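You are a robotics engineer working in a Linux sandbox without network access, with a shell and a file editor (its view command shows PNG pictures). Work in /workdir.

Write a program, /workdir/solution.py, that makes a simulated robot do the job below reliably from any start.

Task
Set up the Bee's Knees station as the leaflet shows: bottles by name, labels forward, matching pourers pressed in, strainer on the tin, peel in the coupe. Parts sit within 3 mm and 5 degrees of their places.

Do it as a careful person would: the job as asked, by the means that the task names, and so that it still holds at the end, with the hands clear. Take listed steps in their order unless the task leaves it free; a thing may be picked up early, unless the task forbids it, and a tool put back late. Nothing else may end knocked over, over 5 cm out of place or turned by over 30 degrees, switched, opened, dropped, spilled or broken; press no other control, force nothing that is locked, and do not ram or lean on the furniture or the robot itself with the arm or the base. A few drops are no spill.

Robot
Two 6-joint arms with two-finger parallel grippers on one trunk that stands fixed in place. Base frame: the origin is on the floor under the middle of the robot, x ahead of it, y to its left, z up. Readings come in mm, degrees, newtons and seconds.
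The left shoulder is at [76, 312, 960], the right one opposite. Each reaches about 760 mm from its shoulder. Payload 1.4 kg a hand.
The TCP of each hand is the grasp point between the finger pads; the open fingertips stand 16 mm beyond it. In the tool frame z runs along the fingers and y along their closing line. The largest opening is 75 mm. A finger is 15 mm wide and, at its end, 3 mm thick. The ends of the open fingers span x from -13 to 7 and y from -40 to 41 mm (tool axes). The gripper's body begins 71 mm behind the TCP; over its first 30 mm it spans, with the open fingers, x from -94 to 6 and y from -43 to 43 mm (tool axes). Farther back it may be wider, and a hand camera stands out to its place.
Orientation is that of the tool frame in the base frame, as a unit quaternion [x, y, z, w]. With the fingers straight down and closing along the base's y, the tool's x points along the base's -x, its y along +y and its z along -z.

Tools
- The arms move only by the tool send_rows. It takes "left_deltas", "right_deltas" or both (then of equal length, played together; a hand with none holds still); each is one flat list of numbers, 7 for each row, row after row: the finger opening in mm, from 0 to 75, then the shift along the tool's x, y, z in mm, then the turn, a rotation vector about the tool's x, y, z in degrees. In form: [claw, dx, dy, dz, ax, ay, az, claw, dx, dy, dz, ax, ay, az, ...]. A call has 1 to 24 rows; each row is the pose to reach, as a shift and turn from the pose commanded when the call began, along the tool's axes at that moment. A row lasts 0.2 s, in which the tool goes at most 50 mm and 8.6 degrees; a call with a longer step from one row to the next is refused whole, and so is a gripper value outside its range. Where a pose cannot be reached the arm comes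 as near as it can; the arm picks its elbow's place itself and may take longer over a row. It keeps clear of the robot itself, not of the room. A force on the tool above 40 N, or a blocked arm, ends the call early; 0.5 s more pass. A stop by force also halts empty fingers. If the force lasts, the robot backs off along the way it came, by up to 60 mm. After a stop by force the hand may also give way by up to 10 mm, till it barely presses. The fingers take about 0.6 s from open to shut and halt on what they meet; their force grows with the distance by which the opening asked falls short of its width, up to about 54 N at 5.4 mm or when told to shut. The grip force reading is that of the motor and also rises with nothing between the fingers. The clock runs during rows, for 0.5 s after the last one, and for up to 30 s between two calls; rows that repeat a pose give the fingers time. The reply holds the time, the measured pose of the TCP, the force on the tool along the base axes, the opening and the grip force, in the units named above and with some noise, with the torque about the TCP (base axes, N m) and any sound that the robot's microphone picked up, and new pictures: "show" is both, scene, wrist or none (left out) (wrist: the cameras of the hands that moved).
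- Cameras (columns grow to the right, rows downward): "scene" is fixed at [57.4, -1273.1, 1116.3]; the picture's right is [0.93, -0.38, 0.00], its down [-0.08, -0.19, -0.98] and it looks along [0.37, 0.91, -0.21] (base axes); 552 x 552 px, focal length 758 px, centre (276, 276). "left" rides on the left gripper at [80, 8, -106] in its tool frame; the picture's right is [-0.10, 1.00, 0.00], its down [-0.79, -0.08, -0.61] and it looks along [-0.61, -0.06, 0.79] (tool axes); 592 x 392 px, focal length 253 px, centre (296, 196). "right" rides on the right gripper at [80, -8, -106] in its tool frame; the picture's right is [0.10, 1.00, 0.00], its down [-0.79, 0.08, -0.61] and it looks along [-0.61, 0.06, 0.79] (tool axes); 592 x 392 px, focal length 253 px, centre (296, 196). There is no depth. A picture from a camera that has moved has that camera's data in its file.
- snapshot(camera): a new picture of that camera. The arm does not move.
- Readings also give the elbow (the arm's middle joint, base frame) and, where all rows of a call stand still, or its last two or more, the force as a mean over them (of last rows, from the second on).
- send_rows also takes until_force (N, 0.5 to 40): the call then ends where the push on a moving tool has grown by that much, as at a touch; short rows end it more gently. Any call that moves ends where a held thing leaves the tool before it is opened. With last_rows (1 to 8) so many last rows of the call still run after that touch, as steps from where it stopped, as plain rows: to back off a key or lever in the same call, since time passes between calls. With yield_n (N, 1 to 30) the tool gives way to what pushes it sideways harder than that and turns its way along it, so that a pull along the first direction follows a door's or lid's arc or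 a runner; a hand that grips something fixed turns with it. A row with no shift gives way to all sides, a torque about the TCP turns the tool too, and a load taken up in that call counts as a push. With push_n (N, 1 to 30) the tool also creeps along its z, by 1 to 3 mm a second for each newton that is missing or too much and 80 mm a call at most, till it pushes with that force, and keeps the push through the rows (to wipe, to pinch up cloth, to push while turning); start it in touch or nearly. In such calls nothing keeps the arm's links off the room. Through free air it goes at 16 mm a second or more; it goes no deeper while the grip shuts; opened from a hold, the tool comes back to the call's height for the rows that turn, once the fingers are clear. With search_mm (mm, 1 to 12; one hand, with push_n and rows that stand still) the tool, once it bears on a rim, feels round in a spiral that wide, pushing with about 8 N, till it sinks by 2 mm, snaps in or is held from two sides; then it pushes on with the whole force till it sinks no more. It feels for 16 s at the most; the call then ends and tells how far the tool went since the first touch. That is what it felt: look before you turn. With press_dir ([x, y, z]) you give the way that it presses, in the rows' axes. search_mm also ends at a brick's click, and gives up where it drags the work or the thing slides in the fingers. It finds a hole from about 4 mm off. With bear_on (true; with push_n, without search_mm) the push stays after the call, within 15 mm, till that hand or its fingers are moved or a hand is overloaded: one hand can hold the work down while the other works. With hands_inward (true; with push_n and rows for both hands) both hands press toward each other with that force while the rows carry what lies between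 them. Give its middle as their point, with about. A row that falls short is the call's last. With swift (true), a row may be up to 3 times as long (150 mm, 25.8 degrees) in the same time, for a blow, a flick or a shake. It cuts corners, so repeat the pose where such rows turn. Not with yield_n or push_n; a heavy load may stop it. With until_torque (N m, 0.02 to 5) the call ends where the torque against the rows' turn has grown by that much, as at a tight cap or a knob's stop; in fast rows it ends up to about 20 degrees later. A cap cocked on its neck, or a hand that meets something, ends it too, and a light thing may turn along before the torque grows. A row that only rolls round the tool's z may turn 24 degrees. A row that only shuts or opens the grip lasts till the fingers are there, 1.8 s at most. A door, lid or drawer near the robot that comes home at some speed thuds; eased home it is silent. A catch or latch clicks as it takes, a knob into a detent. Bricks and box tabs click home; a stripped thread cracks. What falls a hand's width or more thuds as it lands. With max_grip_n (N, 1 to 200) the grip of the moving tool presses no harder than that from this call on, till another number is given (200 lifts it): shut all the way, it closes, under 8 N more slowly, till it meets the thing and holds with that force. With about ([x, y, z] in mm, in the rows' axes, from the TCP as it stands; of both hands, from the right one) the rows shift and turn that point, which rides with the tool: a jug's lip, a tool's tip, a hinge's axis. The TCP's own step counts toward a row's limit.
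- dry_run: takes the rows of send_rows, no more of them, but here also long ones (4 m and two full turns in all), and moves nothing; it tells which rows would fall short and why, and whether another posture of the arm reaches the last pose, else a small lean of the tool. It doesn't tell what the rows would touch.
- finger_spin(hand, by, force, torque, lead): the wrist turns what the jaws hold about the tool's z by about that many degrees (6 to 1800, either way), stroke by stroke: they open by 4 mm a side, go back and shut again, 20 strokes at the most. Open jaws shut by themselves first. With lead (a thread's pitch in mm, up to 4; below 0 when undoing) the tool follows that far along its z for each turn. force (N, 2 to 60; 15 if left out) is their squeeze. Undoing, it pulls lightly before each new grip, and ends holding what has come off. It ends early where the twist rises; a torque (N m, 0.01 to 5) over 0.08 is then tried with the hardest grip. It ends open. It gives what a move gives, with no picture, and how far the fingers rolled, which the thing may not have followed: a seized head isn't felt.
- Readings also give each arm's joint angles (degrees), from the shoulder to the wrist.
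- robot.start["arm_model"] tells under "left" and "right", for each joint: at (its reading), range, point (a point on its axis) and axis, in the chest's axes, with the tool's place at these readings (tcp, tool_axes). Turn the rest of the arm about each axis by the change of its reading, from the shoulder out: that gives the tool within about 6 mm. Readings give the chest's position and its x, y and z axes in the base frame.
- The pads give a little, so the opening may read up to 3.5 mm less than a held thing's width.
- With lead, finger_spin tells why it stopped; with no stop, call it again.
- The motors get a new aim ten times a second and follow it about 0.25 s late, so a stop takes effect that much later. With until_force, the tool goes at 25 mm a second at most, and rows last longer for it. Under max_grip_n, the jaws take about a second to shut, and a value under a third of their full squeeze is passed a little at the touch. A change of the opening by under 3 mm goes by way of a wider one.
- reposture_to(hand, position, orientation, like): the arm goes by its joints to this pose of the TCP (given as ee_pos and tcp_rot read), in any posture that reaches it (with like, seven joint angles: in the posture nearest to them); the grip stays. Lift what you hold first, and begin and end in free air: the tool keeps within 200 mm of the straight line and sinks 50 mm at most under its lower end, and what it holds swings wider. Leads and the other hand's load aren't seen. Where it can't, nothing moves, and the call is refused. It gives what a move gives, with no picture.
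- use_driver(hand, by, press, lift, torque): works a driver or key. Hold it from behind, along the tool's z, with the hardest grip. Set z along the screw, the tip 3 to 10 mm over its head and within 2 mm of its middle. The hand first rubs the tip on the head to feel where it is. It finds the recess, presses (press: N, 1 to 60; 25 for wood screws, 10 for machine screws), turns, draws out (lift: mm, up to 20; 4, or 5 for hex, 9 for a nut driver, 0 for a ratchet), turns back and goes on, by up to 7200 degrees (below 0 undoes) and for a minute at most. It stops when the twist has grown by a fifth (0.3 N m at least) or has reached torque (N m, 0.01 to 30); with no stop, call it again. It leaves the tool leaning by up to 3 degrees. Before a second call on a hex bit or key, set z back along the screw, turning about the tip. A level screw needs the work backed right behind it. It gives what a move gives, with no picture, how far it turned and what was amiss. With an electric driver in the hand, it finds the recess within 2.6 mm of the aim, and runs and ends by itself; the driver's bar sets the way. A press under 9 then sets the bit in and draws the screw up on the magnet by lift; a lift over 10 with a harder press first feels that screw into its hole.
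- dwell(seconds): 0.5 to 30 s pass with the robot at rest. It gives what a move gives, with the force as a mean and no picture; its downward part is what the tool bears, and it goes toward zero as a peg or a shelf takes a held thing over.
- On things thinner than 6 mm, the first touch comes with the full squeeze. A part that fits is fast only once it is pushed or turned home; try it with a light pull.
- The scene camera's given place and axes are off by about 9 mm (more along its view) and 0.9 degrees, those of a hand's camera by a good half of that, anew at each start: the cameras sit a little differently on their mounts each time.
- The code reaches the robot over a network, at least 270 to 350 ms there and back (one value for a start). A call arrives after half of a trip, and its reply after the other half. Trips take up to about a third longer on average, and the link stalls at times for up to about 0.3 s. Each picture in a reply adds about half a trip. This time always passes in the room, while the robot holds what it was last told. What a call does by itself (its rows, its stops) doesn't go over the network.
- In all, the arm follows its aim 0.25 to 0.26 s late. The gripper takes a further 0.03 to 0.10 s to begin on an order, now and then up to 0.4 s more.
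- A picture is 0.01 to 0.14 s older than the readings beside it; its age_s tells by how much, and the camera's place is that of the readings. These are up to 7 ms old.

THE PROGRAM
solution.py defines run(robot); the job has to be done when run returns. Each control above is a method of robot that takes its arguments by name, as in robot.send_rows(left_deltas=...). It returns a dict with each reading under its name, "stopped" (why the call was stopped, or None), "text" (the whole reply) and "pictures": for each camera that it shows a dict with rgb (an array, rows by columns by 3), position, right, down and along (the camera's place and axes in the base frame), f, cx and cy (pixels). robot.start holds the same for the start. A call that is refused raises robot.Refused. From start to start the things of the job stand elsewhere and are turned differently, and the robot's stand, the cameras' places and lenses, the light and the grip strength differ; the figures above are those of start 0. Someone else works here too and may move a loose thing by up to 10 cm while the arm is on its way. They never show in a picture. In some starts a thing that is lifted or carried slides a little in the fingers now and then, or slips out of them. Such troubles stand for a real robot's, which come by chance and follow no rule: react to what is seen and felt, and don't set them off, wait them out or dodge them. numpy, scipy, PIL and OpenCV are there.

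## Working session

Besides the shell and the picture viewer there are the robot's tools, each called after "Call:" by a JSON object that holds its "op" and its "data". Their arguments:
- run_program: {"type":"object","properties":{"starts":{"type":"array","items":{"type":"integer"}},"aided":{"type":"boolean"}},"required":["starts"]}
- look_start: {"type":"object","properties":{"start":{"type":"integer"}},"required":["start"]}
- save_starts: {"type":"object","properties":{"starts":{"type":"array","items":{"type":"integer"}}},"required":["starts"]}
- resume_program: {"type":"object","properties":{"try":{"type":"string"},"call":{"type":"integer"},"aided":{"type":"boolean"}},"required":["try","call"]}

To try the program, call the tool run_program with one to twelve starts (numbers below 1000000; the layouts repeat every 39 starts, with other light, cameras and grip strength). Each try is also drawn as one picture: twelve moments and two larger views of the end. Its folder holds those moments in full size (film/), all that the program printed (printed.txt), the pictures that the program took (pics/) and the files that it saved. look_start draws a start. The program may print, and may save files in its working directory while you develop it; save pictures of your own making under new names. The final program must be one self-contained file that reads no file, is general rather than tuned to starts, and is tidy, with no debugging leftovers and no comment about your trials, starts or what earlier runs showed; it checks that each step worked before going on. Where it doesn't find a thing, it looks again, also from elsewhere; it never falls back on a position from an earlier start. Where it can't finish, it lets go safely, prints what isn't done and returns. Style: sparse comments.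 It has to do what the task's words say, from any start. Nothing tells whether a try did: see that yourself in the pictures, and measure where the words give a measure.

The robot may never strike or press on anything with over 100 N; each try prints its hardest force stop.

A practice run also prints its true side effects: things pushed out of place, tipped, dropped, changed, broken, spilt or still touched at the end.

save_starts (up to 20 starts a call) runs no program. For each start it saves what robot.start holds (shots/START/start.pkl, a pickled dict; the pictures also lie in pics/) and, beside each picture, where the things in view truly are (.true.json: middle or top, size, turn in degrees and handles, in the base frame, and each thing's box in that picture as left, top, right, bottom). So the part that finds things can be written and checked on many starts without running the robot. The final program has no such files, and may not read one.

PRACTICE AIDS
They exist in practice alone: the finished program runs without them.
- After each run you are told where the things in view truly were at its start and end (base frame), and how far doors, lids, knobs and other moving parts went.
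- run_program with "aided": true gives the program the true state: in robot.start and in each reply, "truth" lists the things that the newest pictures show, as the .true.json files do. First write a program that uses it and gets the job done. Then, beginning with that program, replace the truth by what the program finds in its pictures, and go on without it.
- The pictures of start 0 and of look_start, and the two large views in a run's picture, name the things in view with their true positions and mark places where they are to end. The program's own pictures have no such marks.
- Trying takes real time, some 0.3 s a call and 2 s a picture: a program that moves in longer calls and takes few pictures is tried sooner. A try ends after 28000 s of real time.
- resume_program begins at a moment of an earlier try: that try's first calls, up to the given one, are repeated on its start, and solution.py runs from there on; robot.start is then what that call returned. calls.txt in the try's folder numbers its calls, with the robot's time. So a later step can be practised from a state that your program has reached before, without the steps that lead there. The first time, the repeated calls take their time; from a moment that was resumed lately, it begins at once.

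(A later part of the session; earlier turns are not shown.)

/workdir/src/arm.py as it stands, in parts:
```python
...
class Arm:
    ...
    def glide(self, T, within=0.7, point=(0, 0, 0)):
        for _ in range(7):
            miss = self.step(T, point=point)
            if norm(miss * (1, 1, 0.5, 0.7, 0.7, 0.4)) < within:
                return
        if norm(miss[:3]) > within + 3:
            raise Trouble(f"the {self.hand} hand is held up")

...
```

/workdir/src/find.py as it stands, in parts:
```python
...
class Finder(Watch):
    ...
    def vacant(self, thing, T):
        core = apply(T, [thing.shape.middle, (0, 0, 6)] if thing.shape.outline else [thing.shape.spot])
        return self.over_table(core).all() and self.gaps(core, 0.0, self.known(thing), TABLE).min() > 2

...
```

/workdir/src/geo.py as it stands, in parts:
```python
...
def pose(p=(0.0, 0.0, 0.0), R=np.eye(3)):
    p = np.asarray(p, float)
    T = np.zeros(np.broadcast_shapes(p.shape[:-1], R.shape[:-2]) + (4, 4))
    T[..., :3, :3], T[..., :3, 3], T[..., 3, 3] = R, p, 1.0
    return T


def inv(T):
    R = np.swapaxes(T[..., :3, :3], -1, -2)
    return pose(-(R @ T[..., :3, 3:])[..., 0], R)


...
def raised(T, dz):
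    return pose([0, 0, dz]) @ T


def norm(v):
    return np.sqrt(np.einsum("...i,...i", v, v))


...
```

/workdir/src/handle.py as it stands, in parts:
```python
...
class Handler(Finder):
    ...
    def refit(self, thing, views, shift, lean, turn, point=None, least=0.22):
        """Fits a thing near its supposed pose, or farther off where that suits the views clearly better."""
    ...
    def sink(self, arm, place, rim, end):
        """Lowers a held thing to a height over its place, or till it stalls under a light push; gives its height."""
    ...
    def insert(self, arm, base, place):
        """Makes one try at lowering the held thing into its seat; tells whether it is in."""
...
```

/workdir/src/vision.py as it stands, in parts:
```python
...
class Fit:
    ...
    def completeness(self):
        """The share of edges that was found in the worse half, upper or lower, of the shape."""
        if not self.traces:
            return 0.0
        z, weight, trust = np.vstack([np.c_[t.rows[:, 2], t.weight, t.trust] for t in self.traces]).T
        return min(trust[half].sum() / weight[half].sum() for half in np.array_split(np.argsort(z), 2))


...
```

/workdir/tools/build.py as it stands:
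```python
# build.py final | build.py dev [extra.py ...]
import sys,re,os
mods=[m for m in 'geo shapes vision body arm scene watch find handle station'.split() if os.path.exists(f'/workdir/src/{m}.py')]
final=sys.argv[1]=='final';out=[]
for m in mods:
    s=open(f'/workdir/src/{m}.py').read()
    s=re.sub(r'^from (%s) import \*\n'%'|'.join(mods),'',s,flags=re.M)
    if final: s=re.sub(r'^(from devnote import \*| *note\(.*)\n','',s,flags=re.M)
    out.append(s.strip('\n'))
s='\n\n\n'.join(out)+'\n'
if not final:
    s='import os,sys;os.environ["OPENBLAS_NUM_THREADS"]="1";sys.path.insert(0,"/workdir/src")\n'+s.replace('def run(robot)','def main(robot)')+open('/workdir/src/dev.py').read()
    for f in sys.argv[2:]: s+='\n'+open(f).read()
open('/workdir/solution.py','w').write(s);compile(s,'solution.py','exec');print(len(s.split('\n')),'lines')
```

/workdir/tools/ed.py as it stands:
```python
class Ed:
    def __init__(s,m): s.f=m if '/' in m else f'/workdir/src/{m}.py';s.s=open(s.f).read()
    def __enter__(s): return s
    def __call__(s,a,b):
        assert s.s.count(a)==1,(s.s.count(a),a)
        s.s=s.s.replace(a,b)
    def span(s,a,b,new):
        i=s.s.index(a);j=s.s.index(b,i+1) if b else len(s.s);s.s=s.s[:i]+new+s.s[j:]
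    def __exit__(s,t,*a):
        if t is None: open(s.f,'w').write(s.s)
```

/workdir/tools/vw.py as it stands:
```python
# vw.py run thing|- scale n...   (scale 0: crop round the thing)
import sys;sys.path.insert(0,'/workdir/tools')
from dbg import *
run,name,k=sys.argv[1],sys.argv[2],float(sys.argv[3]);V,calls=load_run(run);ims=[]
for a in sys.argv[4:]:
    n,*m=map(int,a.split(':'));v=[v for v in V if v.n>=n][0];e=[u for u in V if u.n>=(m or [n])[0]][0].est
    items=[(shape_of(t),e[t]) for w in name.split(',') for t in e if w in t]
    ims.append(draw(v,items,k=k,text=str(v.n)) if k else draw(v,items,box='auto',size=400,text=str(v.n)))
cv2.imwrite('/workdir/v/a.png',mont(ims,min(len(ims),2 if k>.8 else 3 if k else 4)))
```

```bash
cd /workdir; python tools/vw.py 032_start15 'orange pourer' 1.0 647 652 656 672 2>&1 | tail -3; python - <<'EOF'
import pickle
V,calls=pickle.load(open('/workdir/runs/032_start15/log.pkl','rb'))
for n,k,kw,r in calls:
    if 655<=n<=672:
        t=[x for x in (r.get('truth') or []) if x['name']=='orange pourer']
        print(n,k,r.get('right_grip_width'),r.get('right_grip_force'),r.get('heard'),t and (t[0]['centre'],t[0]['yaw'],t[0].get('tilt')))
EOF
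```

```text
655 dwell 38.0 0.0 None ([645.0, -324.0, 756.0], 20.0, 90)
656 snapshot None None None ([645.0, -324.0, 756.0], 20.0, 90)
657 send_rows 38.0 0.0 None ([645.0, -324.0, 756.0], 20.0, 90)
658 send_rows 38.0 0.0 None ([646.0, -324.0, 756.0], 20.0, 90)
659 send_rows 38.0 0.0 None ([646.0, -324.0, 756.0], 20.0, 90)
660 send_rows 38.0 0.1 None ([646.0, -324.0, 756.0], 20.0, 90)
661 send_rows 38.0 0.1 None ([646.0, -324.0, 756.0], 20.0, 90)
662 send_rows 38.0 0.0 None ([646.0, -324.0, 756.0], 20.0, 90)
663 send_rows 38.0 0.1 None ([647.0, -324.0, 756.0], 20.0, 90)
664 send_rows 38.0 0.0 None ([647.0, -324.0, 756.0], 20.0, 90)
665 send_rows 38.0 0.1 None ([647.0, -324.0, 756.0], 20.0, 90)
666 send_rows 38.0 0.0 None ([647.0, -324.0, 756.0], 20.0, 90)
667 send_rows 38.0 0.0 None ([647.0, -324.0, 756.0], 20.0, 90)
668 send_rows 38.0 0.1 None ([606.0, -337.0, 754.0], 19.0, 90)
669 send_rows 0.0 0.1 None ([601.0, -339.0, 754.0], -167.0, 89)
670 send_rows 0.0 0.0 None ([601.0, -339.0, 754.0], -167.0, 89)
671 dwell 0.0 0.1 None ([601.0, -339.0, 754.0], -167.0, 89)
672 snapshot None None None ([601.0, -339.0, 754.0], -167.0, 89)
```

View /workdir/v/a.png

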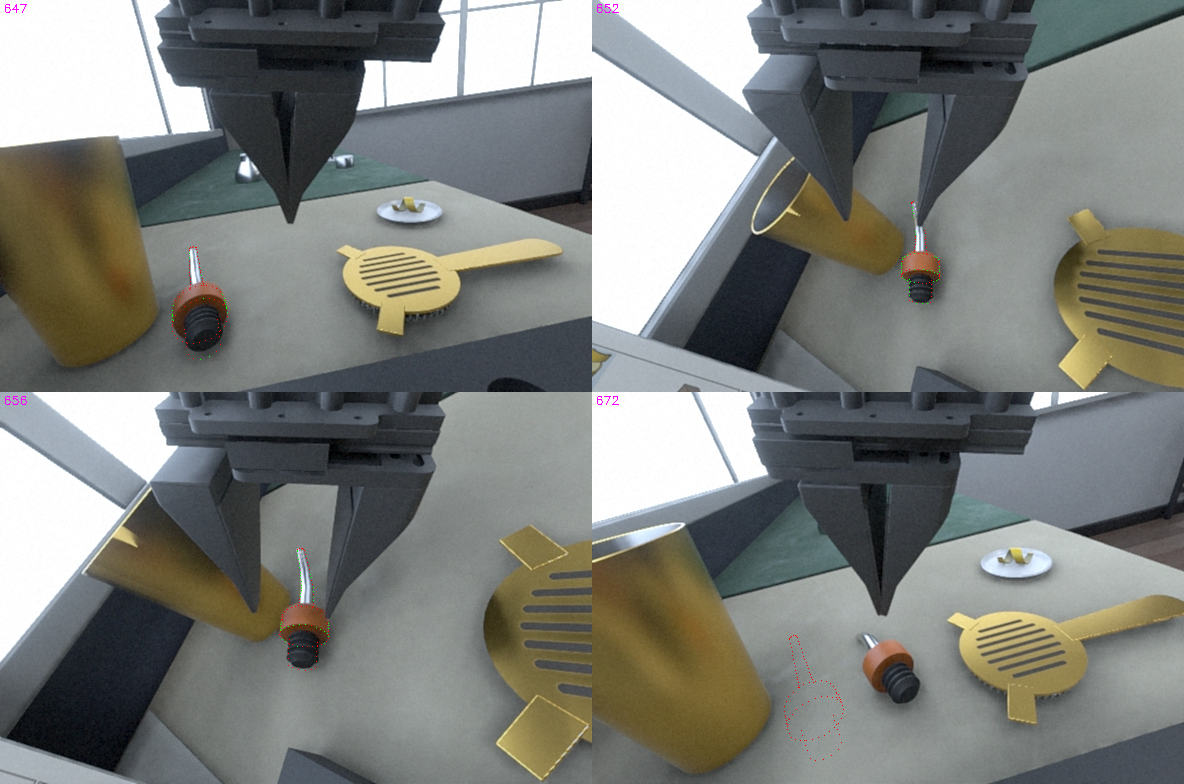

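```bash
cd /workdir; grep -n "class Bottle" -A52 src/shapes.py | tail -22; grep -n "def pinches" -A14 src/shapes.py; n=$(grep -n "MOVE gin" runs/032_start1/notes.txt | head -1 | cut -d: -f1); sed -n "$n,\$p" runs/032_start1/notes.txt | grep -v "step\|look\|route\|pin " | head -24 | cut -c1-150
```

```text
259-    def gap(self, p):
260-        x, y = np.abs(p[..., 0]) + 1e-6, np.abs(p[..., 1])
261-        n = np.interp(p[..., 2], (85, 130), (5, 2))
262-        return self.turned(np.stack([(x ** n + y ** n) ** (1 / n), 0 * x, p[..., 2]], -1))
263-
264-    def grasps(self):
265-        heading, tilt = grid(AROUND, (0, 15, 30, 45, 55, 65, 75, 85))
266-        return grasp_table((pinches(heading, tilt, 147, pad=(-2, 0, 7)), 60, 30, np.abs(tilt - 45) / 90))
267-
268-
269-class Pourer(Shape):
270-    bounds = ((-18, -15, 0), (15, 15, 83))
271-    approach, lift, hover, depth = 80.0, 34.0, 26.0, 18.0
272-    size_error = 0.012
273-    PLUG = 18.0
274-    PROFILE = [(8.0, 0), (8.8, 17.9), (15.0, 18), (15.0, 30.7), (12.5, 34.1)]
275-    SPOUT = np.array([(0, 34, 5.1), (0, 55, 4.2), (-4.2, 67, 3.45), (-13.9, 81.3, 2.6)])
276-    turned = Turned([(0, 0)] + PROFILE + [(0, 34)])
277-
278-    def __init__(self, hue, saturation):
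279-        super().__init__()
280-        self.colour, self.spot = (hue, saturation), (0, 0, 26)
110:def pinches(heading, tilt, lowest, x=0.0, aside=0.0, bank=0.0, pad=(0, 0, 9)):
111-    """Tool poses with the pads over (x, 0), or aside of it along the closing line, and the fingertips that low."""
112-    R = aim(heading, tilt, bank)
113-    T = pose(np.c_[x - aside * np.sin(heading * RAD), aside * np.cos(heading * RAD), 0 * heading], R) @ inv(pose(pad))
114-    T[:, 2, 3] += lowest - apply(T, [(8.5, 0, 16.5), (-6.5, 0, 16.5)])[..., 2].min(1)
115-    return T
116-
117-
118-def grasp_table(*families):
119-    """One Grasp of arrays, from families of (tool poses, opening, width held, costs)."""
120-    rows = [(poses, *(np.full(len(poses), value, float) for value in rest)) for poses, *rest in families]
121-    return Grasp(*map(np.concatenate, zip(*rows)))
122-
123-
124-def select(grasps, index):
MOVE gin bottle left [ -2.4  -6.7 156.9] 95.0 to [521.8 -21.5 750. ] -89.3
  refit gin bottle 39.8 0.16 0.15 [ 1.2  0.5  1.2  0.1 -0.2 -0. ] far 1.09
TROUBLE the gin bottle is not where it was
  refit gin bottle 384.4 0.51 0.39 [ 0.   0.9  0.6 -0.  -0.4  1.3] far 1.0
  refit gin bottle 384.4 0.5 0.38 [ 0.3  0.  -0.1  0.  -0.3 -0.1] far 0.99
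  faces [ 4. -3.  0.  0.]
 in place? gin bottle [-162.7 -206.6   10.    -0.    -0.    49.8]
 plan gin bottle cost 1.58 0.57 1.01
MOVE gin bottle left [  3.6  -6.3 159.5] 105.0 to [521.8 -21.5 750. ] -89.3
  refit gin bottle 41.0 0.25 0.18 [ 1.3  0.4  2.4  0.1 -0.   0. ] far 0.87
  doubt gin bottle 0.17 -0.14
  refit gin bottle 45.2 0.25 0.19 [-0.6 -0.8 -1.  -0.1 -0.   0.1] far 1.12
 gripped 30.3 30.0
  refit gin bottle 52.4 0.21 0.03 [ 0.3 -0.3 -0.4 -0.  -0.  -0.2] far 1.06
TROUBLE the gin bottle is not where it was
SET DOWN gin bottle [685.2 184.7 741.4]
  refit gin bottle 52.4 0.22 0.04 [ 0.2 -0.4 -0.5 -0.1  0.  -0.2] far 1.01
 down -2.88
  refit gin bottle 582.0 0.58 0.37 [-0.   1.8 -0.   0.4  0.2 -0.2] far 1.0
  refit gin bottle 582.0 0.58 0.37 [ 0.   0.1 -0.   0.1 -0.  -0. ] far 1.0
  faces [ 4. -3.  0.  0.]
 in place? gin bottle [-164.9 -206.7   10.     0.     0.    49.9]
 plan gin bottle cost 2.93 2.65 0.28
MOVE gin bottle left [  2.5  -6.8 161.7] 115.0 to [521.8 -21.5 750. ] -89.3
```

```bash
cd /workdir; cat > /tmp/e2.py <<'EOF'
import sys;sys.path.insert(0,'/workdir/tools')
from ed import Ed
with Ed('shapes') as e:
    e("60, 30, np.abs(tilt - 45) / 90))","60, 30, np.abs(tilt - 45) / 90 + (tilt - 60).clip(0) / 12))")
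    e("self.colour, self.spot = (hue, saturation), (0, 0, 26)","self.colour, self.spot = (hue, saturation, 4.5), (0, 0, 26)")
    e("180, (49, 0.6), (0, 0, 13)","180, (49, 0.6, 1.4), (0, 0, 13)")
    e("0.9, 3.3, np.array([8, 2])","0.9, 2.8, np.array([8, 2])")
with Ed('find') as e:
    e("(wanted, full), blur, zs, score = shape.colour, shape.half[1] / 3, level","(wanted, full, blur), zs, score = shape.colour, level")
    e('''        fits = []
        for guess in [T for T in guesses if self.vacant(thing, T)][:count + 4]:
''','''        fits, dish = [], self.things["dish"].pose
        if isinstance(thing.shape, Peel) and dish is not None:
            guesses.sort(key=lambda T: norm((T - dish)[:3, 3]) > 30)
        for rank, guess in enumerate([T for T in guesses if self.vacant(thing, T)][:count + 4]):
''')
    e("self.DOUBT and len(fit.traces) > 2:","self.DOUBT and len(fit.traces) > 2 and fit.seen > 100:")
    e("if again or fit.quality + fit.completeness() < 2.2 * self.DOUBT:","if again or rank >= count and fit.quality + fit.completeness() < 2.2 * self.DOUBT:")
with Ed('handle') as e:
    e("self.refit(thing, [view], *slack, arm.grasp.pose[:3, 3])","self.refit(thing, [view], *slack, arm.grasp.pose[:3, 3], 0.25 * 0.87 ** len(thing.shunned))")
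    e('''        return self.sink(arm, place, shape.depth, 6.0''','''        if not shape.depth:
            arm.glide(raised(place, 1.0) @ inv(arm.hold), 0.8, arm.hold[:3, 3])
            return True
        return self.sink(arm, place, shape.depth, 6.0''')
EOF
python /tmp/e2.py; grep -n "depth" src/shapes.py; python tools/build.py dev
```

```text
134:    approach, lift, hover, depth = 60.0, 32.0, 22.0, 14.0
271:    approach, lift, hover, depth = 80.0, 34.0, 26.0, 18.0
382:    hover, depth, slack = 18.0, 10.0, 3.0
427:    approach, lift, hover, depth = 80.0, 70.0, 58.0, 0.0
2250 lines
```

Call:
{"op": "run_program", "data": {"starts": [14,7,11,13,17,20,23,24,27,28], "aided": true}}

```text
start 14: the program ran to its end; ended at 2505 s after 1411 calls; force stops 0; side effects: none; picture: runs/033_start14/film.png
truly, at the start (base frame, mm): station board middle [384.0, -70.0, 752.0], turned -90.0 degrees; gin service bottle middle [516.0, 215.0, 825.0], turned 81.0 degrees; lemon service bottle middle [661.0, 268.0, 825.0], turned 56.0 degrees; honey service bottle middle [429.0, 203.0, 825.0], turned -61.0 degrees; gold shaking tin middle [634.0, -379.0, 800.0], turned -75.0 degrees; gold strainer middle [382.0, -354.0, 746.0], turned 177.0 degrees; gold jigger middle [331.0, 150.0, 786.0], turned 162.0 degrees; service coupe middle [373.0, 341.0, 799.0], turned 173.0 degrees; lemon peel curl middle [391.0, -509.0, 752.0], turned -81.0 degrees; green pourer middle [400.0, -259.0, 788.0], turned -90.0 degrees; yellow pourer middle [283.0, -272.0, 782.0], turned -178.0 degrees; orange pourer middle [543.0, -297.0, 782.0], turned 36.0 degrees; peel dish middle [392.0, -508.0, 744.0], turned -101.0 degrees; pourer holder middle [400.0, -260.0,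 752.0], turned -90.0 degrees; cobbler cap middle [330.0, -780.0, 752.0], turned -90.0 degrees; station leaflet middle [617.0, -49.0, 873.0], turned -91.0 degrees
truly, at the end (base frame, mm): station board middle [384.0, -70.0, 752.0], turned -90.0 degrees; gin service bottle middle [441.0, 25.0, 834.0], turned -90.0 degrees; lemon service bottle middle [441.0, -70.0, 834.0], turned -92.0 degrees; honey service bottle middle [441.0, -165.0, 834.0], turned -90.0 degrees; gold shaking tin middle [334.0, 26.0, 809.0], turned -27.0 degrees; gold strainer middle [334.0, 64.0, 865.0], turned 90.0 degrees; gold jigger middle [334.0, -70.0, 795.0], turned 162.0 degrees; service coupe middle [334.0, -166.0, 808.0], turned 65.0 degrees; lemon peel curl middle [335.0, -166.0, 829.0], turned 90.0 degrees; green pourer middle [441.0, 26.0, 943.0], turned -92.0 degrees; yellow pourer middle [441.0, -69.0, 943.0], turned -89.0 degrees; orange pourer middle [441.0, -164.0, 943.0], turned -90.0 degrees; sugar lump middle [330.0, 593.0, 752.0], turned -75.0 degrees; sugar lump middle [330.0, 627.0, 752.0], turned -105.0 degrees; sugar dish middle [330.0, 610.0, 744.0], turned -90.0 degrees; peel dish middle [392.0, -508.0, 744.0], turned -101.0 degrees
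The station is set up.
real 1715 cpu 121 calls 1411 pics 241

start 7: the program ran to its end; ended at 2409 s after 1303 calls; force stops 0; side effects: none; picture: runs/033_start7/film.png
truly, at the start (base frame, mm): station board middle [501.0, 7.0, 752.0], turned -84.0 degrees; gin service bottle middle [620.0, 259.0, 825.0], turned -94.0 degrees; lemon service bottle middle [587.0, 426.0, 825.0], turned 52.0 degrees; honey service bottle middle [547.0, 253.0, 825.0], turned 3.0 degrees; gold shaking tin middle [717.0, -357.0, 800.0], turned 95.0 degrees; gold strainer middle [474.0, -308.0, 746.0], turned 177.0 degrees; gold jigger middle [423.0, 230.0, 786.0], turned -14.0 degrees; service coupe middle [437.0, 341.0, 799.0], turned -36.0 degrees; lemon peel curl middle [447.0, -446.0, 752.0], turned -73.0 degrees; green pourer middle [469.0, -211.0, 788.0], turned -88.0 degrees; yellow pourer middle [399.0, -213.0, 788.0], turned -88.0 degrees; orange pourer middle [539.0, -208.0, 788.0], turned -88.0 degrees; peel dish middle [449.0, -445.0, 744.0], turned -93.0 degrees; sugar lump middle [430.0, 643.0, 752.0], turned -75.0 degrees; sugar dish middle [430.0, 660.0, 744.0], turned -90.0 degrees; sugar lump middle [430.0, 677.0, 752.0], turned -105.0 degrees
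truly, at the end (base frame, mm): station board middle [501.0, 7.0, 752.0], turned -84.0 degrees; gin service bottle middle [548.0, 107.0, 834.0], turned -84.0 degrees; lemon service bottle middle [557.0, 13.0, 834.0], turned -84.0 degrees; honey service bottle middle [568.0, -82.0, 834.0], turned -84.0 degrees; gold shaking tin middle [442.0, 96.0, 809.0], turned 146.0 degrees; gold strainer middle [439.0, 133.0, 865.0], turned 96.0 degrees; gold jigger middle [452.0, 2.0, 795.0], turned -116.0 degrees; service coupe middle [462.0, -93.0, 808.0], turned -140.0 degrees; lemon peel curl middle [462.0, -95.0, 829.0], turned 97.0 degrees; green pourer middle [548.0, 108.0, 943.0], turned -83.0 degrees; yellow pourer middle [557.0, 14.0, 943.0], turned -84.0 degrees; orange pourer middle [568.0, -81.0, 943.0], turned -84.0 degrees; sugar lump middle [430.0, 643.0, 752.0], turned -75.0 degrees; peel dish middle [449.0, -445.0, 744.0], turned -93.0 degrees; sugar lump middle [430.0, 677.0, 752.0], turned -105.0 degrees; sugar dish middle [430.0, 660.0, 744.0], turned -90.0 degrees
The station is set up.
real 1627 cpu 110 calls 1303 pics 233

start 11: the program ran to its end; ended at 2502 s after 1381 calls; force stops 0; side effects: none; picture: runs/033_start11/film.png
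truly, at the start (base frame, mm): station board middle [484.0, -48.0, 752.0], turned -90.0 degrees; gin service bottle middle [718.0, 232.0, 825.0], turned -33.0 degrees; lemon service bottle middle [549.0, 345.0, 825.0], turned 88.0 degrees; honey service bottle middle [493.0, 206.0, 825.0], turned 52.0 degrees; gold shaking tin middle [634.0, -399.0, 800.0], turned -59.0 degrees; gold strainer middle [491.0, -358.0, 746.0], turned -178.0 degrees; gold jigger middle [635.0, 299.0, 786.0], turned 107.0 degrees; service coupe middle [437.0, 325.0, 799.0], turned 42.0 degrees; lemon peel curl middle [429.0, -484.0, 752.0], turned -93.0 degrees; green pourer middle [500.0, -259.0, 788.0], turned -90.0 degrees; yellow pourer middle [356.0, -301.0, 782.0], turned -39.0 degrees; orange pourer middle [570.0, -259.0, 788.0], turned -90.0 degrees; peel dish middle [431.0, -484.0, 744.0], turned -113.0 degrees; sugar lump middle [430.0, 593.0, 752.0], turned -75.0 degrees; sugar dish middle [430.0, 610.0, 744.0], turned -90.0 degrees; sugar lump middle [430.0, 627.0, 752.0], turned -105.0 degrees
truly, at the end (base frame, mm): station board middle [484.0, -48.0, 752.0], turned -90.0 degrees; gin service bottle middle [539.0, 48.0, 834.0], turned -93.0 degrees; lemon service bottle middle [540.0, -47.0, 834.0], turned -90.0 degrees; honey service bottle middle [541.0, -143.0, 834.0], turned -89.0 degrees; gold shaking tin middle [434.0, 48.0, 809.0], turned -10.0 degrees; gold strainer middle [434.0, 85.0, 865.0], turned 91.0 degrees; gold jigger middle [435.0, -49.0, 795.0], turned 88.0 degrees; service coupe middle [434.0, -143.0, 808.0], turned -69.0 degrees; lemon peel curl middle [433.0, -142.0, 828.0], turned 92.0 degrees; green pourer middle [539.0, 49.0, 943.0], turned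 -91.0 degrees; yellow pourer middle [540.0, -46.0, 943.0], turned -89.0 degrees; orange pourer middle [541.0, -142.0, 943.0], turned -86.0 degrees; peel dish middle [431.0, -484.0, 744.0], turned -113.0 degrees; sugar lump middle [430.0, 593.0, 752.0], turned -75.0 degrees; sugar lump middle [430.0, 627.0, 752.0], turned -105.0 degrees; sugar dish middle [430.0, 610.0, 744.0], turned -90.0 degrees
The station is set up.
real 1795 cpu 113 calls 1381 pics 240

start 13: the program ran to its end; ended at 2247 s after 1254 calls; force stops 0; side effects: none; picture: runs/033_start13/film.png
truly, at the start (base frame, mm): station board middle [443.0, -111.0, 752.0], turned -88.0 degrees; gin service bottle middle [640.0, 173.0, 825.0], turned -9.0 degrees; lemon service bottle middle [521.0, 284.0, 825.0], turned -97.0 degrees; honey service bottle middle [467.0, 182.0, 825.0], turned 59.0 degrees; gold shaking tin middle [557.0, -461.0, 800.0], turned 179.0 degrees; gold strainer middle [417.0, -408.0, 746.0], turned -178.0 degrees; gold jigger middle [583.0, 362.0, 786.0], turned -21.0 degrees; service coupe middle [399.0, 318.0, 799.0], turned -29.0 degrees; lemon peel curl middle [458.0, -518.0, 752.0], turned -69.0 degrees; green pourer middle [450.0, -309.0, 788.0], turned -90.0 degrees; yellow pourer middle [336.0, -317.0, 782.0], turned -141.0 degrees; orange pourer middle [520.0, -309.0, 788.0], turned -90.0 degrees; sugar lump middle [380.0, 543.0, 752.0], turned -75.0 degrees; sugar lump middle [380.0, 577.0, 752.0], turned -105.0 degrees; sugar dish middle [380.0, 560.0, 744.0], turned -90.0 degrees; pourer holder middle [450.0, -310.0, 752.0], turned -90.0 degrees
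truly, at the end (base frame, mm): station board middle [443.0, -111.0, 752.0], turned -88.0 degrees; gin service bottle middle [495.0, -15.0, 834.0], turned -89.0 degrees; lemon service bottle middle [501.0, -110.0, 834.0], turned -88.0 degrees; honey service bottle middle [503.0, -205.0, 834.0], turned -87.0 degrees; gold shaking tin middle [391.0, -18.0, 809.0], turned -117.0 degrees; gold strainer middle [390.0, 19.0, 865.0], turned 92.0 degrees; gold jigger middle [394.0, -114.0, 795.0], turned -81.0 degrees; service coupe middle [396.0, -208.0, 808.0], turned -26.0 degrees; green pourer middle [495.0, -14.0, 943.0], turned -86.0 degrees; yellow pourer middle [501.0, -109.0, 943.0], turned -89.0 degrees; orange pourer middle [503.0, -204.0, 943.0], turned -89.0 degrees; sugar lump middle [380.0, 543.0, 752.0], turned -75.0 degrees; sugar dish middle [380.0, 560.0, 744.0], turned -90.0 degrees; peel dish middle [459.0, -517.0, 744.0], turned -89.0 degrees; fountain finial middle [460.0, 640.0, 756.0], turned -90.0 degrees; key holder middle [370.0, 740.0, 749.0], turned -90.0 degrees
The station is set up.
real 1560 cpu 107 calls 1254 pics 214

start 17: the program ran to its end; ended at 2356 s after 1271 calls; force stops 0; side effects: none; picture: runs/033_start17/film.png
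truly, at the start (base frame, mm): station board middle [468.0, -1.0, 752.0], turned -89.0 degrees; gin service bottle middle [613.0, 277.0, 825.0], turned 171.0 degrees; lemon service bottle middle [535.0, 406.0, 825.0], turned -105.0 degrees; honey service bottle middle [489.0, 243.0, 825.0], turned 148.0 degrees; gold shaking tin middle [722.0, -362.0, 800.0], turned 92.0 degrees; gold strainer middle [572.0, -360.0, 746.0], turned -155.0 degrees; gold jigger middle [407.0, 202.0, 786.0], turned 158.0 degrees; service coupe middle [414.0, 425.0, 799.0], turned -177.0 degrees; lemon peel curl middle [428.0, -330.0, 752.0], turned -48.0 degrees; green pourer middle [466.0, -214.0, 788.0], turned -94.0 degrees; yellow pourer middle [396.0, -209.0, 788.0], turned -94.0 degrees; orange pourer middle [535.0, -219.0, 788.0], turned -94.0 degrees; pourer holder middle [465.0, -215.0, 752.0], turned -94.0 degrees; peel dish middle [430.0, -328.0, 744.0], turned -68.0 degrees; sugar lump middle [430.0, 643.0, 752.0], turned -75.0 degrees; sugar dish middle [430.0, 660.0, 744.0], turned -90.0 degrees
truly, at the end (base frame, mm): station board middle [468.0, -1.0, 752.0], turned -89.0 degrees; gin service bottle middle [523.0, 94.0, 834.0], turned -89.0 degrees; lemon service bottle middle [525.0, -2.0, 834.0], turned -90.0 degrees; honey service bottle middle [527.0, -95.0, 834.0], turned -89.0 degrees; gold shaking tin middle [418.0, 94.0, 809.0], turned 155.0 degrees; gold strainer middle [419.0, 132.0, 865.0], turned 91.0 degrees; gold jigger middle [419.0, -3.0, 795.0], turned -142.0 degrees; service coupe middle [420.0, -97.0, 808.0], turned 115.0 degrees; green pourer middle [523.0, 95.0, 943.0], turned -92.0 degrees; yellow pourer middle [525.0, -1.0, 943.0], turned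 -88.0 degrees; orange pourer middle [527.0, -94.0, 943.0], turned -90.0 degrees; sugar lump middle [430.0, 643.0, 752.0], turned -75.0 degrees; peel dish middle [430.0, -328.0, 744.0], turned -68.0 degrees; sugar dish middle [430.0, 660.0, 744.0], turned -90.0 degrees
The station is set up.
real 1636 cpu 112 calls 1271 pics 213

start 20: the program ran to its end; ended at 2835 s after 1564 calls; force stops 0; side effects: none; picture: runs/033_start20/film.png
truly, at the start (base frame, mm): station board middle [484.0, -105.0, 752.0], turned -90.0 degrees; gin service bottle middle [746.0, 162.0, 825.0], turned -73.0 degrees; lemon service bottle middle [637.0, 246.0, 825.0], turned -177.0 degrees; honey service bottle middle [511.0, 108.0, 825.0], turned 24.0 degrees; gold shaking tin middle [616.0, -408.0, 800.0], turned -114.0 degrees; gold strainer middle [466.0, -404.0, 746.0], turned -177.0 degrees; gold jigger middle [417.0, 127.0, 786.0], turned 104.0 degrees; service coupe middle [458.0, 286.0, 799.0], turned -65.0 degrees; lemon peel curl middle [540.0, -518.0, 752.0], turned -101.0 degrees; green pourer middle [504.0, -301.0, 788.0], turned -93.0 degrees; yellow pourer middle [376.0, -300.0, 782.0], turned -1.0 degrees; orange pourer middle [574.0, -304.0, 788.0], turned -93.0 degrees; pourer holder middle [504.0, -302.0, 752.0], turned -93.0 degrees; station leaflet middle [714.0, -108.0, 873.0], turned -90.0 degrees
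truly, at the end (base frame, mm): station board middle [484.0, -105.0, 752.0], turned -90.0 degrees; gin service bottle middle [540.0, -11.0, 834.0], turned -90.0 degrees; lemon service bottle middle [540.0, -106.0, 834.0], turned -90.0 degrees; honey service bottle middle [540.0, -201.0, 834.0], turned -90.0 degrees; gold shaking tin middle [433.0, -9.0, 809.0], turned -62.0 degrees; gold strainer middle [434.0, 29.0, 865.0], turned 90.0 degrees; gold jigger middle [435.0, -104.0, 795.0], turned 95.0 degrees; service coupe middle [435.0, -199.0, 808.0], turned -59.0 degrees; lemon peel curl middle [434.0, -202.0, 829.0], turned 90.0 degrees; green pourer middle [540.0, -10.0, 943.0], turned -90.0 degrees; yellow pourer middle [540.0, -105.0, 943.0], turned -89.0 degrees; orange pourer middle [540.0, -200.0, 943.0], turned -90.0 degrees; sugar lump middle [430.0, 543.0, 752.0], turned -75.0 degrees; sugar lump middle [430.0, 577.0, 752.0], turned -105.0 degrees; sugar dish middle [430.0, 560.0, 744.0], turned -90.0 degrees
The station is set up.
real 1902 cpu 129 calls 1564 pics 274

start 23: the program ran to its end; ended at 2327 s after 1279 calls; force stops 0; side effects: none; picture: runs/033_start23/film.png
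truly, at the start (base frame, mm): station board middle [355.0, 0.0, 752.0], turned -90.0 degrees; gin service bottle middle [453.0, 297.0, 825.0], turned -152.0 degrees; lemon service bottle middle [492.0, 402.0, 825.0], turned 163.0 degrees; honey service bottle middle [419.0, 194.0, 825.0], turned 179.0 degrees; gold shaking tin middle [539.0, -352.0, 800.0], turned 169.0 degrees; gold strainer middle [376.0, -289.0, 746.0], turned 176.0 degrees; gold jigger middle [326.0, 213.0, 786.0], turned -40.0 degrees; service coupe middle [297.0, 362.0, 799.0], turned 150.0 degrees; green pourer middle [353.0, -193.0, 788.0], turned -92.0 degrees; orange pourer middle [423.0, -195.0, 788.0], turned -92.0 degrees; pourer holder middle [353.0, -194.0, 752.0], turned -92.0 degrees; peel dish middle [301.0, -426.0, 744.0], turned -118.0 degrees; station leaflet middle [568.0, -68.0, 873.0], turned -90.0 degrees
truly, at the end (base frame, mm): station board middle [355.0, 0.0, 752.0], turned -90.0 degrees; gin service bottle middle [412.0, 95.0, 834.0], turned -90.0 degrees; lemon service bottle middle [410.0, 1.0, 834.0], turned -89.0 degrees; honey service bottle middle [412.0, -94.0, 834.0], turned -89.0 degrees; gold shaking tin middle [305.0, 94.0, 809.0], turned -150.0 degrees; gold strainer middle [305.0, 132.0, 865.0], turned 90.0 degrees; gold jigger middle [305.0, -1.0, 795.0], turned 160.0 degrees; service coupe middle [305.0, -95.0, 808.0], turned -28.0 degrees; lemon peel curl middle [305.0, -94.0, 829.0], turned 89.0 degrees; green pourer middle [412.0, 96.0, 943.0], turned -90.0 degrees; yellow pourer middle [410.0, 2.0, 943.0], turned -92.0 degrees; orange pourer middle [412.0, -94.0, 943.0], turned -89.0 degrees; sugar lump middle [280.0, 643.0, 752.0], turned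 -75.0 degrees; peel dish middle [301.0, -426.0, 744.0], turned -118.0 degrees; sugar lump middle [280.0, 677.0, 752.0], turned -105.0 degrees; sugar dish middle [280.0, 660.0, 744.0], turned -90.0 degrees
The station is set up.
real 1641 cpu 120 calls 1279 pics 215

start 24: the program ran to its end; ended at 2252 s after 1254 calls; force stops 0; side effects: none; picture: runs/033_start24/film.png
truly, at the start (base frame, mm): station board middle [455.0, -100.0, 752.0], turned -90.0 degrees; gin service bottle middle [530.0, 127.0, 825.0], turned 8.0 degrees; lemon service bottle middle [549.0, 319.0, 825.0], turned -8.0 degrees; honey service bottle middle [448.0, 116.0, 825.0], turned -122.0 degrees; gold shaking tin middle [562.0, -438.0, 800.0], turned -178.0 degrees; gold strainer middle [411.0, -397.0, 746.0], turned 174.0 degrees; gold jigger middle [380.0, 352.0, 786.0], turned 14.0 degrees; service coupe middle [427.0, 236.0, 799.0], turned 102.0 degrees; lemon peel curl middle [471.0, -537.0, 752.0], turned -81.0 degrees; green pourer middle [423.0, -302.0, 788.0], turned -91.0 degrees; yellow pourer middle [321.0, -235.0, 782.0], turned -173.0 degrees; orange pourer middle [493.0, -303.0, 788.0], turned -91.0 degrees; sugar lump middle [380.0, 543.0, 752.0], turned -75.0 degrees; sugar lump middle [380.0, 577.0, 752.0], turned -105.0 degrees; sugar dish middle [380.0, 560.0, 744.0], turned -90.0 degrees; pourer holder middle [422.0, -303.0, 752.0], turned -91.0 degrees
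truly, at the end (base frame, mm): station board middle [455.0, -100.0, 752.0], turned -90.0 degrees; gin service bottle middle [511.0, -4.0, 834.0], turned -90.0 degrees; lemon service bottle middle [510.0, -99.0, 834.0], turned -90.0 degrees; honey service bottle middle [512.0, -194.0, 834.0], turned -90.0 degrees; gold shaking tin middle [405.0, -5.0, 809.0], turned -128.0 degrees; gold strainer middle [406.0, 32.0, 865.0], turned 90.0 degrees; gold jigger middle [405.0, -99.0, 795.0], turned -5.0 degrees; service coupe middle [404.0, -194.0, 808.0], turned 3.0 degrees; lemon peel curl middle [404.0, -195.0, 829.0], turned 92.0 degrees; green pourer middle [511.0, -3.0, 943.0], turned -91.0 degrees; yellow pourer middle [510.0, -98.0, 943.0], turned -90.0 degrees; orange pourer middle [512.0, -193.0, 943.0], turned -88.0 degrees; sugar lump middle [380.0, 543.0, 752.0], turned -75.0 degrees; sugar lump middle [380.0, 577.0, 752.0], turned -105.0 degrees; sugar dish middle [380.0, 560.0, 744.0], turned -90.0 degrees; fountain finial middle [460.0, 640.0, 756.0], turned -90.0 degrees
The station is set up.
real 1604 cpu 111 calls 1254 pics 212

start 27: the program ran to its end; ended at 2743 s after 1469 calls; force stops 0; side effects: none; picture: runs/033_start27/film.png
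truly, at the start (base frame, mm): station board middle [453.0, -83.0, 752.0], turned -88.0 degrees; gin service bottle middle [499.0, 200.0, 825.0], turned -67.0 degrees; lemon service bottle middle [610.0, 201.0, 825.0], turned 76.0 degrees; honey service bottle middle [416.0, 123.0, 825.0], turned -84.0 degrees; gold shaking tin middle [610.0, -503.0, 800.0], turned -175.0 degrees; gold strainer middle [443.0, -411.0, 746.0], turned -177.0 degrees; gold jigger middle [484.0, 342.0, 786.0], turned -133.0 degrees; service coupe middle [378.0, 227.0, 799.0], turned -20.0 degrees; green pourer middle [458.0, -307.0, 788.0], turned -84.0 degrees; yellow pourer middle [329.0, -328.0, 782.0], turned 45.0 degrees; orange pourer middle [527.0, -301.0, 788.0], turned -84.0 degrees; pourer holder middle [458.0, -308.0, 752.0], turned -84.0 degrees; station leaflet middle [679.0, -167.0, 873.0], turned -90.0 degrees; sugar dish middle [380.0, 560.0, 744.0], turned -90.0 degrees; peel dish middle [375.0, -514.0, 744.0], turned -110.0 degrees
truly, at the end (base frame, mm): station board middle [453.0, -83.0, 752.0], turned -88.0 degrees; gin service bottle middle [506.0, 13.0, 834.0], turned -88.0 degrees; lemon service bottle middle [509.0, -81.0, 834.0], turned -84.0 degrees; honey service bottle middle [514.0, -175.0, 834.0], turned -87.0 degrees; gold shaking tin middle [398.0, 10.0, 809.0], turned -115.0 degrees; gold strainer middle [398.0, 48.0, 865.0], turned 92.0 degrees; gold jigger middle [403.0, -85.0, 795.0], turned 152.0 degrees; service coupe middle [406.0, -180.0, 808.0], turned -7.0 degrees; lemon peel curl middle [406.0, -180.0, 829.0], turned 93.0 degrees; green pourer middle [506.0, 14.0, 943.0], turned -89.0 degrees; yellow pourer middle [509.0, -80.0,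 943.0], turned -88.0 degrees; orange pourer middle [514.0, -174.0, 943.0], turned -86.0 degrees; peel dish middle [375.0, -514.0, 744.0], turned -110.0 degrees
The station is set up.
real 1867 cpu 129 calls 1469 pics 252

start 28: the program ran to its end; ended at 2675 s after 1403 calls; force stops 0; side effects: none; picture: runs/033_start28/film.png
truly, at the start (base frame, mm): station board middle [422.0, 6.0, 752.0], turned -92.0 degrees; gin service bottle middle [655.0, 309.0, 825.0], turned -76.0 degrees; lemon service bottle middle [507.0, 459.0, 825.0], turned -174.0 degrees; honey service bottle middle [466.0, 228.0, 825.0], turned 4.0 degrees; gold shaking tin middle [593.0, -321.0, 800.0], turned 95.0 degrees; gold strainer middle [427.0, -315.0, 746.0], turned -180.0 degrees; gold jigger middle [385.0, 213.0, 786.0], turned -118.0 degrees; service coupe middle [489.0, 340.0, 799.0], turned 151.0 degrees; lemon peel curl middle [404.0, -452.0, 752.0], turned -69.0 degrees; green pourer middle [450.0, -209.0, 788.0], turned -90.0 degrees; yellow pourer middle [338.0, -227.0, 782.0], turned -160.0 degrees; orange pourer middle [520.0, -209.0, 788.0], turned -90.0 degrees; peel dish middle [405.0, -451.0, 744.0], turned -89.0 degrees; pourer holder middle [450.0, -210.0, 752.0], turned -90.0 degrees; cobbler cap middle [380.0, -730.0, 752.0], turned -90.0 degrees; cobbler tin middle [470.0, -780.0, 795.0], turned -90.0 degrees
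truly, at the end (base frame, mm): station board middle [422.0, 6.0, 752.0], turned -92.0 degrees; gin service bottle middle [483.0, 98.0, 834.0], turned -92.0 degrees; lemon service bottle middle [479.0, 3.0, 834.0], turned -92.0 degrees; honey service bottle middle [475.0, -91.0, 834.0], turned -93.0 degrees; gold shaking tin middle [376.0, 104.0, 809.0], turned 142.0 degrees; gold strainer middle [379.0, 142.0, 865.0], turned 88.0 degrees; gold jigger middle [373.0, 8.0, 795.0], turned -30.0 degrees; service coupe middle [368.0, -86.0, 808.0], turned 91.0 degrees; lemon peel curl middle [369.0, -86.0, 829.0], turned 86.0 degrees; green pourer middle [483.0, 99.0, 943.0], turned -95.0 degrees; yellow pourer middle [479.0, 4.0, 943.0], turned -94.0 degrees; orange pourer middle [475.0, -90.0, 943.0], turned -92.0 degrees; sugar lump middle [380.0, 643.0, 752.0], turned -75.0 degrees; peel dish middle [405.0, -451.0, 744.0], turned -89.0 degrees; sugar lump middle [380.0, 677.0, 752.0], turned -105.0 degrees; sugar dish middle [380.0, 660.0, 744.0], turned -90.0 degrees
The station is set up.
real 1833 cpu 132 calls 1403 pics 239
```

```bash
cd /workdir; python tools/ev.py 033 | cut -c1-260; cat tools/ev.py | head -50
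```

```text
11: |giB@100 L55 F |leB@185 L45 R55 F |hoB@355 L45 F R55 F R45 F |grP@572 R50 L50 |yeP@672 R50 R50 |orP@776 R40 F R40 |ti@896 R45 |st@984 R10 L10 |ji@1134 L55 |co@1213 L45 |pe@1290 R20 F FINAL giB:1.4/-3/0 orP:1.1/4/0
13: <barred left arm has no free way > |giB@105 L55 F |leB@198 L55 F |hoB@308 L45 F F R45 F F |grP@439 R40 R50 |yeP@549 R30 R40 |orP@663 R40 F R40 |ti@769 R30 |st@857 R10 L10 |ji@998 L30 |co@1080 L45 F |pe@1163 R20 FINAL leB:2.2/0/0 yeP:2.3/-1/0
14: |giB@107 L45 F L45 F F |leB@244 L55 L45 |hoB@389 L55 F R45 |grP@546 R40 L40 |yeP@646 R30 R40 |orP@758 R50 R40 R40 |ti@926 R45 |st@1007 R10 L0 F |ji@1152 L30 |co@1235 L30 |pe@1320 R20 F FINAL 
17: |giB@109 L45 L45 |leB@246 L45 |hoB@320 L45 L55 |grP@450 R50 F |yeP@517 R50 R50 |orP@633 R40 R40 |ti@734 R55 |st@816 R20 L0 |ji@1006 L45 <barred left arm has no free way > |co@1079 L30 |pe@1168 R20 FINAL st:3.6/0/0 grP:1.3/-3/0 leB:2.2/-1/0 yeP:2.3/1/0
20: |giB@175 L65 F F <TROUBLE gin bottle is not where it was> L65 <230 stopped in row 2 (left hand): the arm was blocked; the comma> <TROUBLE left arm stopped: stopped in row 2 (left hand): arm > <SET DOWN gin bottle > L55 |leB@343 L85 <TROUBLE lemon bottle is
23: <barred right arm has no free way > |giB@108 L45 F |leB@185 L45 F L45 F |hoB@326 L55 F F F |grP@416 L40 L40 |yeP@533 L40 L40 |orP@646 R40 R40 |ti@756 R16 |st@841 R10 L0 |ji@984 L0 <barred left arm has no free way > |co@1059 L15 F |pe@1175 R20 FINAL 
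24: |giB@108 L55 F <TROUBLE gin bottle is not where it was> R65 <barred left arm has no free way > |leB@225 L55 F F |hoB@321 R55 |grP@416 R50 L50 |yeP@525 R30 R40 |orP@634 R40 R40 |ti@745 R30 |st@823 R10 L10 F |ji@950 L30 |co@1069 L45 |pe@1156 R20 FINAL 
27: <barred right arm has no free way > |giB@116 L45 |leB@200 L55 F F L55 |hoB@342 R45 |grP@437 R50 L50 |yeP@548 R40 R50 F R40 |orP@741 R40 R40 |ti@846 R45 |st@921 R10 L10 |ji@1058 L30 |co@1134 L45 F |pe@1261 R20 R20 R20 FINAL leB:0.1/4/0
28: |giB@108 L55 L45 F |leB@263 L55 F F <barred right arm has no free way > |hoB@390 L45 |grP@473 R50 L40 |yeP@584 R40 L40 |orP@694 R40 R40 |ti@800 R30 |st@875 R10 L0 |ji@1048 L15 <barred left arm has no free way > <TROUBLE left arm has no free way> <SET DOWN 
7: |giB@104 L45 F F <barred right arm has no free way > |leB@194 L55 F |hoB@284 L55 |grP@366 R60 L50 |yeP@472 L50 R60 |orP@580 R50 R50 |ti@688 R55 |st@787 R20 L10 F |ji@963 L30 F <TROUBLE jigger is not where it was> F <REFIND jigger is not where it was> L30 |c
# ev.py runprefix [-v]: one line of events per start
import sys,glob,re,pickle,numpy as np
sys.path.insert(0,'/workdir/tools')
from dbg import *
def short(n): n=n.split();return n[0][:2]+(n[1][0].upper() if len(n)>1 and n[1] in('bottle','pourer') else '')
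def final(run):
    try: D,calls=pickle.load(open(run+'/log.pkl','rb'))
    except Exception: return ''
    tr={}
    for c in calls:
        for t in c[3].get('truth') or []: tr[NAMES.get(t['name'])]=t
    if 'board' not in tr: return ''
    B=true_pose(tr['board']);y=tr['board']['yaw'];o=[]
    G={'strainer':(-95,-50,120,180),'peel':(95,-50,81,0)}
    for x,b,p,t in zip(Board.COLUMNS,('gin','lemon','honey'),('green','yellow','orange'),('tin','jigger','coupe')):
        G[b+' bottle']=x,56,10,0;G[p+' pourer']=x,56,162,0;G[t]=x,-50,10,0
    for n,g in G.items():
        s=shape_of(n);d=apply(true_pose(tr[n]),s.middle)-apply(B@pose(g[:3],rot('z',g[3])),s.middle)+UP;a=0 if s.round else wrap(tr[n]['yaw']-y-g[3],180 if n=='peel' else 360)
        if norm(d)>2.2 or abs(a)>2.5 or (n!='peel' and tr[n].get('tilt',0)>1): o.append('%s:%.1f/%d/%d'%(short(n),norm(d),a,tr[n].get('tilt',0)) if norm(d)<30 else short(n)+':-')
    return ' FINAL '+' '.join(o)
for run in sorted(glob.glob(f'/workdir/runs/{sys.argv[1]}*')):
    out=[]
    for l in open(run+'/notes.txt'):
        l=re.sub(r'^\d+','',l).strip();w=None
        if l.startswith('CHECKPOINT'): w='|%s@%s'%(short(l.split(None,2)[2]),l.split()[1])
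        elif l.startswith('MOVE'): w=('L' if ' left ' in l else 'R')+str(round(180-float(l.split('] ')[1].split()[0])))
        elif l.startswith(('TROUBLE','again','REFIND','DOUBT','CRASH','STOPPED','SET DOWN','barred')): w='<'+re.sub(r'the |\[.*','',l)[:60 if not l.startswith('CRASH') else 400]+'>' if not l.startswith('CRASH') else l
        elif l.startswith('FAR'): w='F'
        elif l.startswith('REPLY') and 'snap' not in l and "None {'stops so" not in l: w='<'+l[6:70]+'>'
        if w and (not out or w!=out[-1] or len(w)<5): out.append(w)
    print(run.split('start')[-1]+':',' '.join(out)[:int(sys.argv[2]) if len(sys.argv)>2 else 1100]+final(run))
```

```bash
cd /workdir; for s in 20 28 7; do python tools/ev.py 033_start$s 2000 | head -1; done; grep -h "in place? lemon bottle" runs/033_start27/notes.txt; grep -h "in place? gin bottle\|in place? orange" runs/033_start11/notes.txt; cat tools/tt.py | head -20
```

```text
20: |giB@175 L65 F F <TROUBLE gin bottle is not where it was> L65 <230 stopped in row 2 (left hand): the arm was blocked; the comma> <TROUBLE left arm stopped: stopped in row 2 (left hand): arm > <SET DOWN gin bottle > L55 |leB@343 L85 <TROUBLE lemon bottle is not where it was> L85 F F F |hoB@435 R55 F |grP@536 R50 R50 |yeP@643 R50 F <TROUBLE right arm cannot reach> R70 R50 |orP@815 R50 R40 |ti@928 R45 |st@1013 R10 F L10 F |ji@1160 L30 |co@1238 L55 <barred left arm stopped: it is off its way > |pe@1314 R30 F F R10 F R20 F F FINAL pe:2.2/0/125
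28: |giB@108 L55 L45 F |leB@263 L55 F F <barred right arm has no free way > |hoB@390 L45 |grP@473 R50 L40 |yeP@584 R40 L40 |orP@694 R40 R40 |ti@800 R30 |st@875 R10 L0 |ji@1048 L15 <barred left arm has no free way > <TROUBLE left arm has no free way> <SET DOWN jigger > <barred left arm has no free way > L45 |co@1170 L30 |pe@1257 R20 F R20 FINAL st:3.0/0/0 grP:2.0/-3/0
7: |giB@104 L45 F F <barred right arm has no free way > |leB@194 L55 F |hoB@284 L55 |grP@366 R60 L50 |yeP@472 L50 R60 |orP@580 R50 R50 |ti@688 R55 |st@787 R20 L10 F |ji@963 L30 F <TROUBLE jigger is not where it was> F <REFIND jigger is not where it was> L30 |co@1093 L45 F F |pe@1195 R20 FINAL pe:2.6/1/144
 in place? lemon bottle [-100.6 -281.6   10.    -0.     0.  -165.5]
 in place? lemon bottle [   8.4 -187.3   10.     0.     0.   -90.5]
 in place? lemon bottle [-0.4  0.4  0.8  0.   0.   1. ]
 in place? lemon bottle [-0.3  0.1  0.6 -0.1 -0.   2.1]
 in place? lemon bottle [-0.6  0.6  0.8  0.2  0.   0.4]
 in place? gin bottle [-178.6 -185.8   10.     0.     0.   -56.7]
 in place? gin bottle [ 0.3 -0.6  1.   0.   0.   2.6]
 in place? orange pourer [-29.4 116.6 154.7   0.   -0.    0.7]
 in place? orange pourer [-0.9  1.  -1.3  0.   0.   0. ]
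 in place? orange pourer [-1.1  0.7  0.2 -0.   0.  -3.4]
 in place? gin bottle [ 0.4 -0.7  1.1 -0.2  0.   3.6]
 in place? orange pourer [-0.9  0.4  0.3  0.4 -0.  -3.5]
 in place? gin bottle [ 0.6 -0.3  0.8  0.   0.   3.3]
 in place? orange pourer [-1.1  0.7  0.2 -0.   0.  -3.4]
# tt.py run thing a b: true pose of a thing per call (only changes), relative to the tool's reading while gripped
import sys;sys.path.insert(0,'/workdir/tools')
from dbg import *
run,name,a,b=sys.argv[1:5];D,calls=pickle.load(open(f'/workdir/runs/{run}/log.pkl','rb'))
key=[k for k,v in NAMES.items() if name in v][0];last=None;th=float(sys.argv[5]) if len(sys.argv)>5 else 0
for n,k,kw,r in calls:
    t=[t for t in r.get('truth') or [] if t['name']==key]
    if int(a)<=n<=int(b) and k=='send_rows':
        h='left' if 'left_deltas' in kw else 'right';T=meas(r,h)
        s=np.r_[t[0]['centre'],t[0]['yaw'],t[0]['tilt']] if t else None
        if t and (last is None or np.abs(s-last).max()>th) or r.get('heard') or r.get('stopped') or 'max_grip_n' in kw:
            print(n,h[0],len(kw[h+'_deltas'])//7,'w',r[h+'_grip_width'],r[h+'_grip_force'],*([s.astype(int),'in tool',apply(inv(T),s[:3]).round().astype(int),'yaw-tool',round(wrap(s[3]-bearing(T[:3,1])))] if t else []),r.get('heard') or '',(r.get('stopped') or '')[:20]);last=s if t else last
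```

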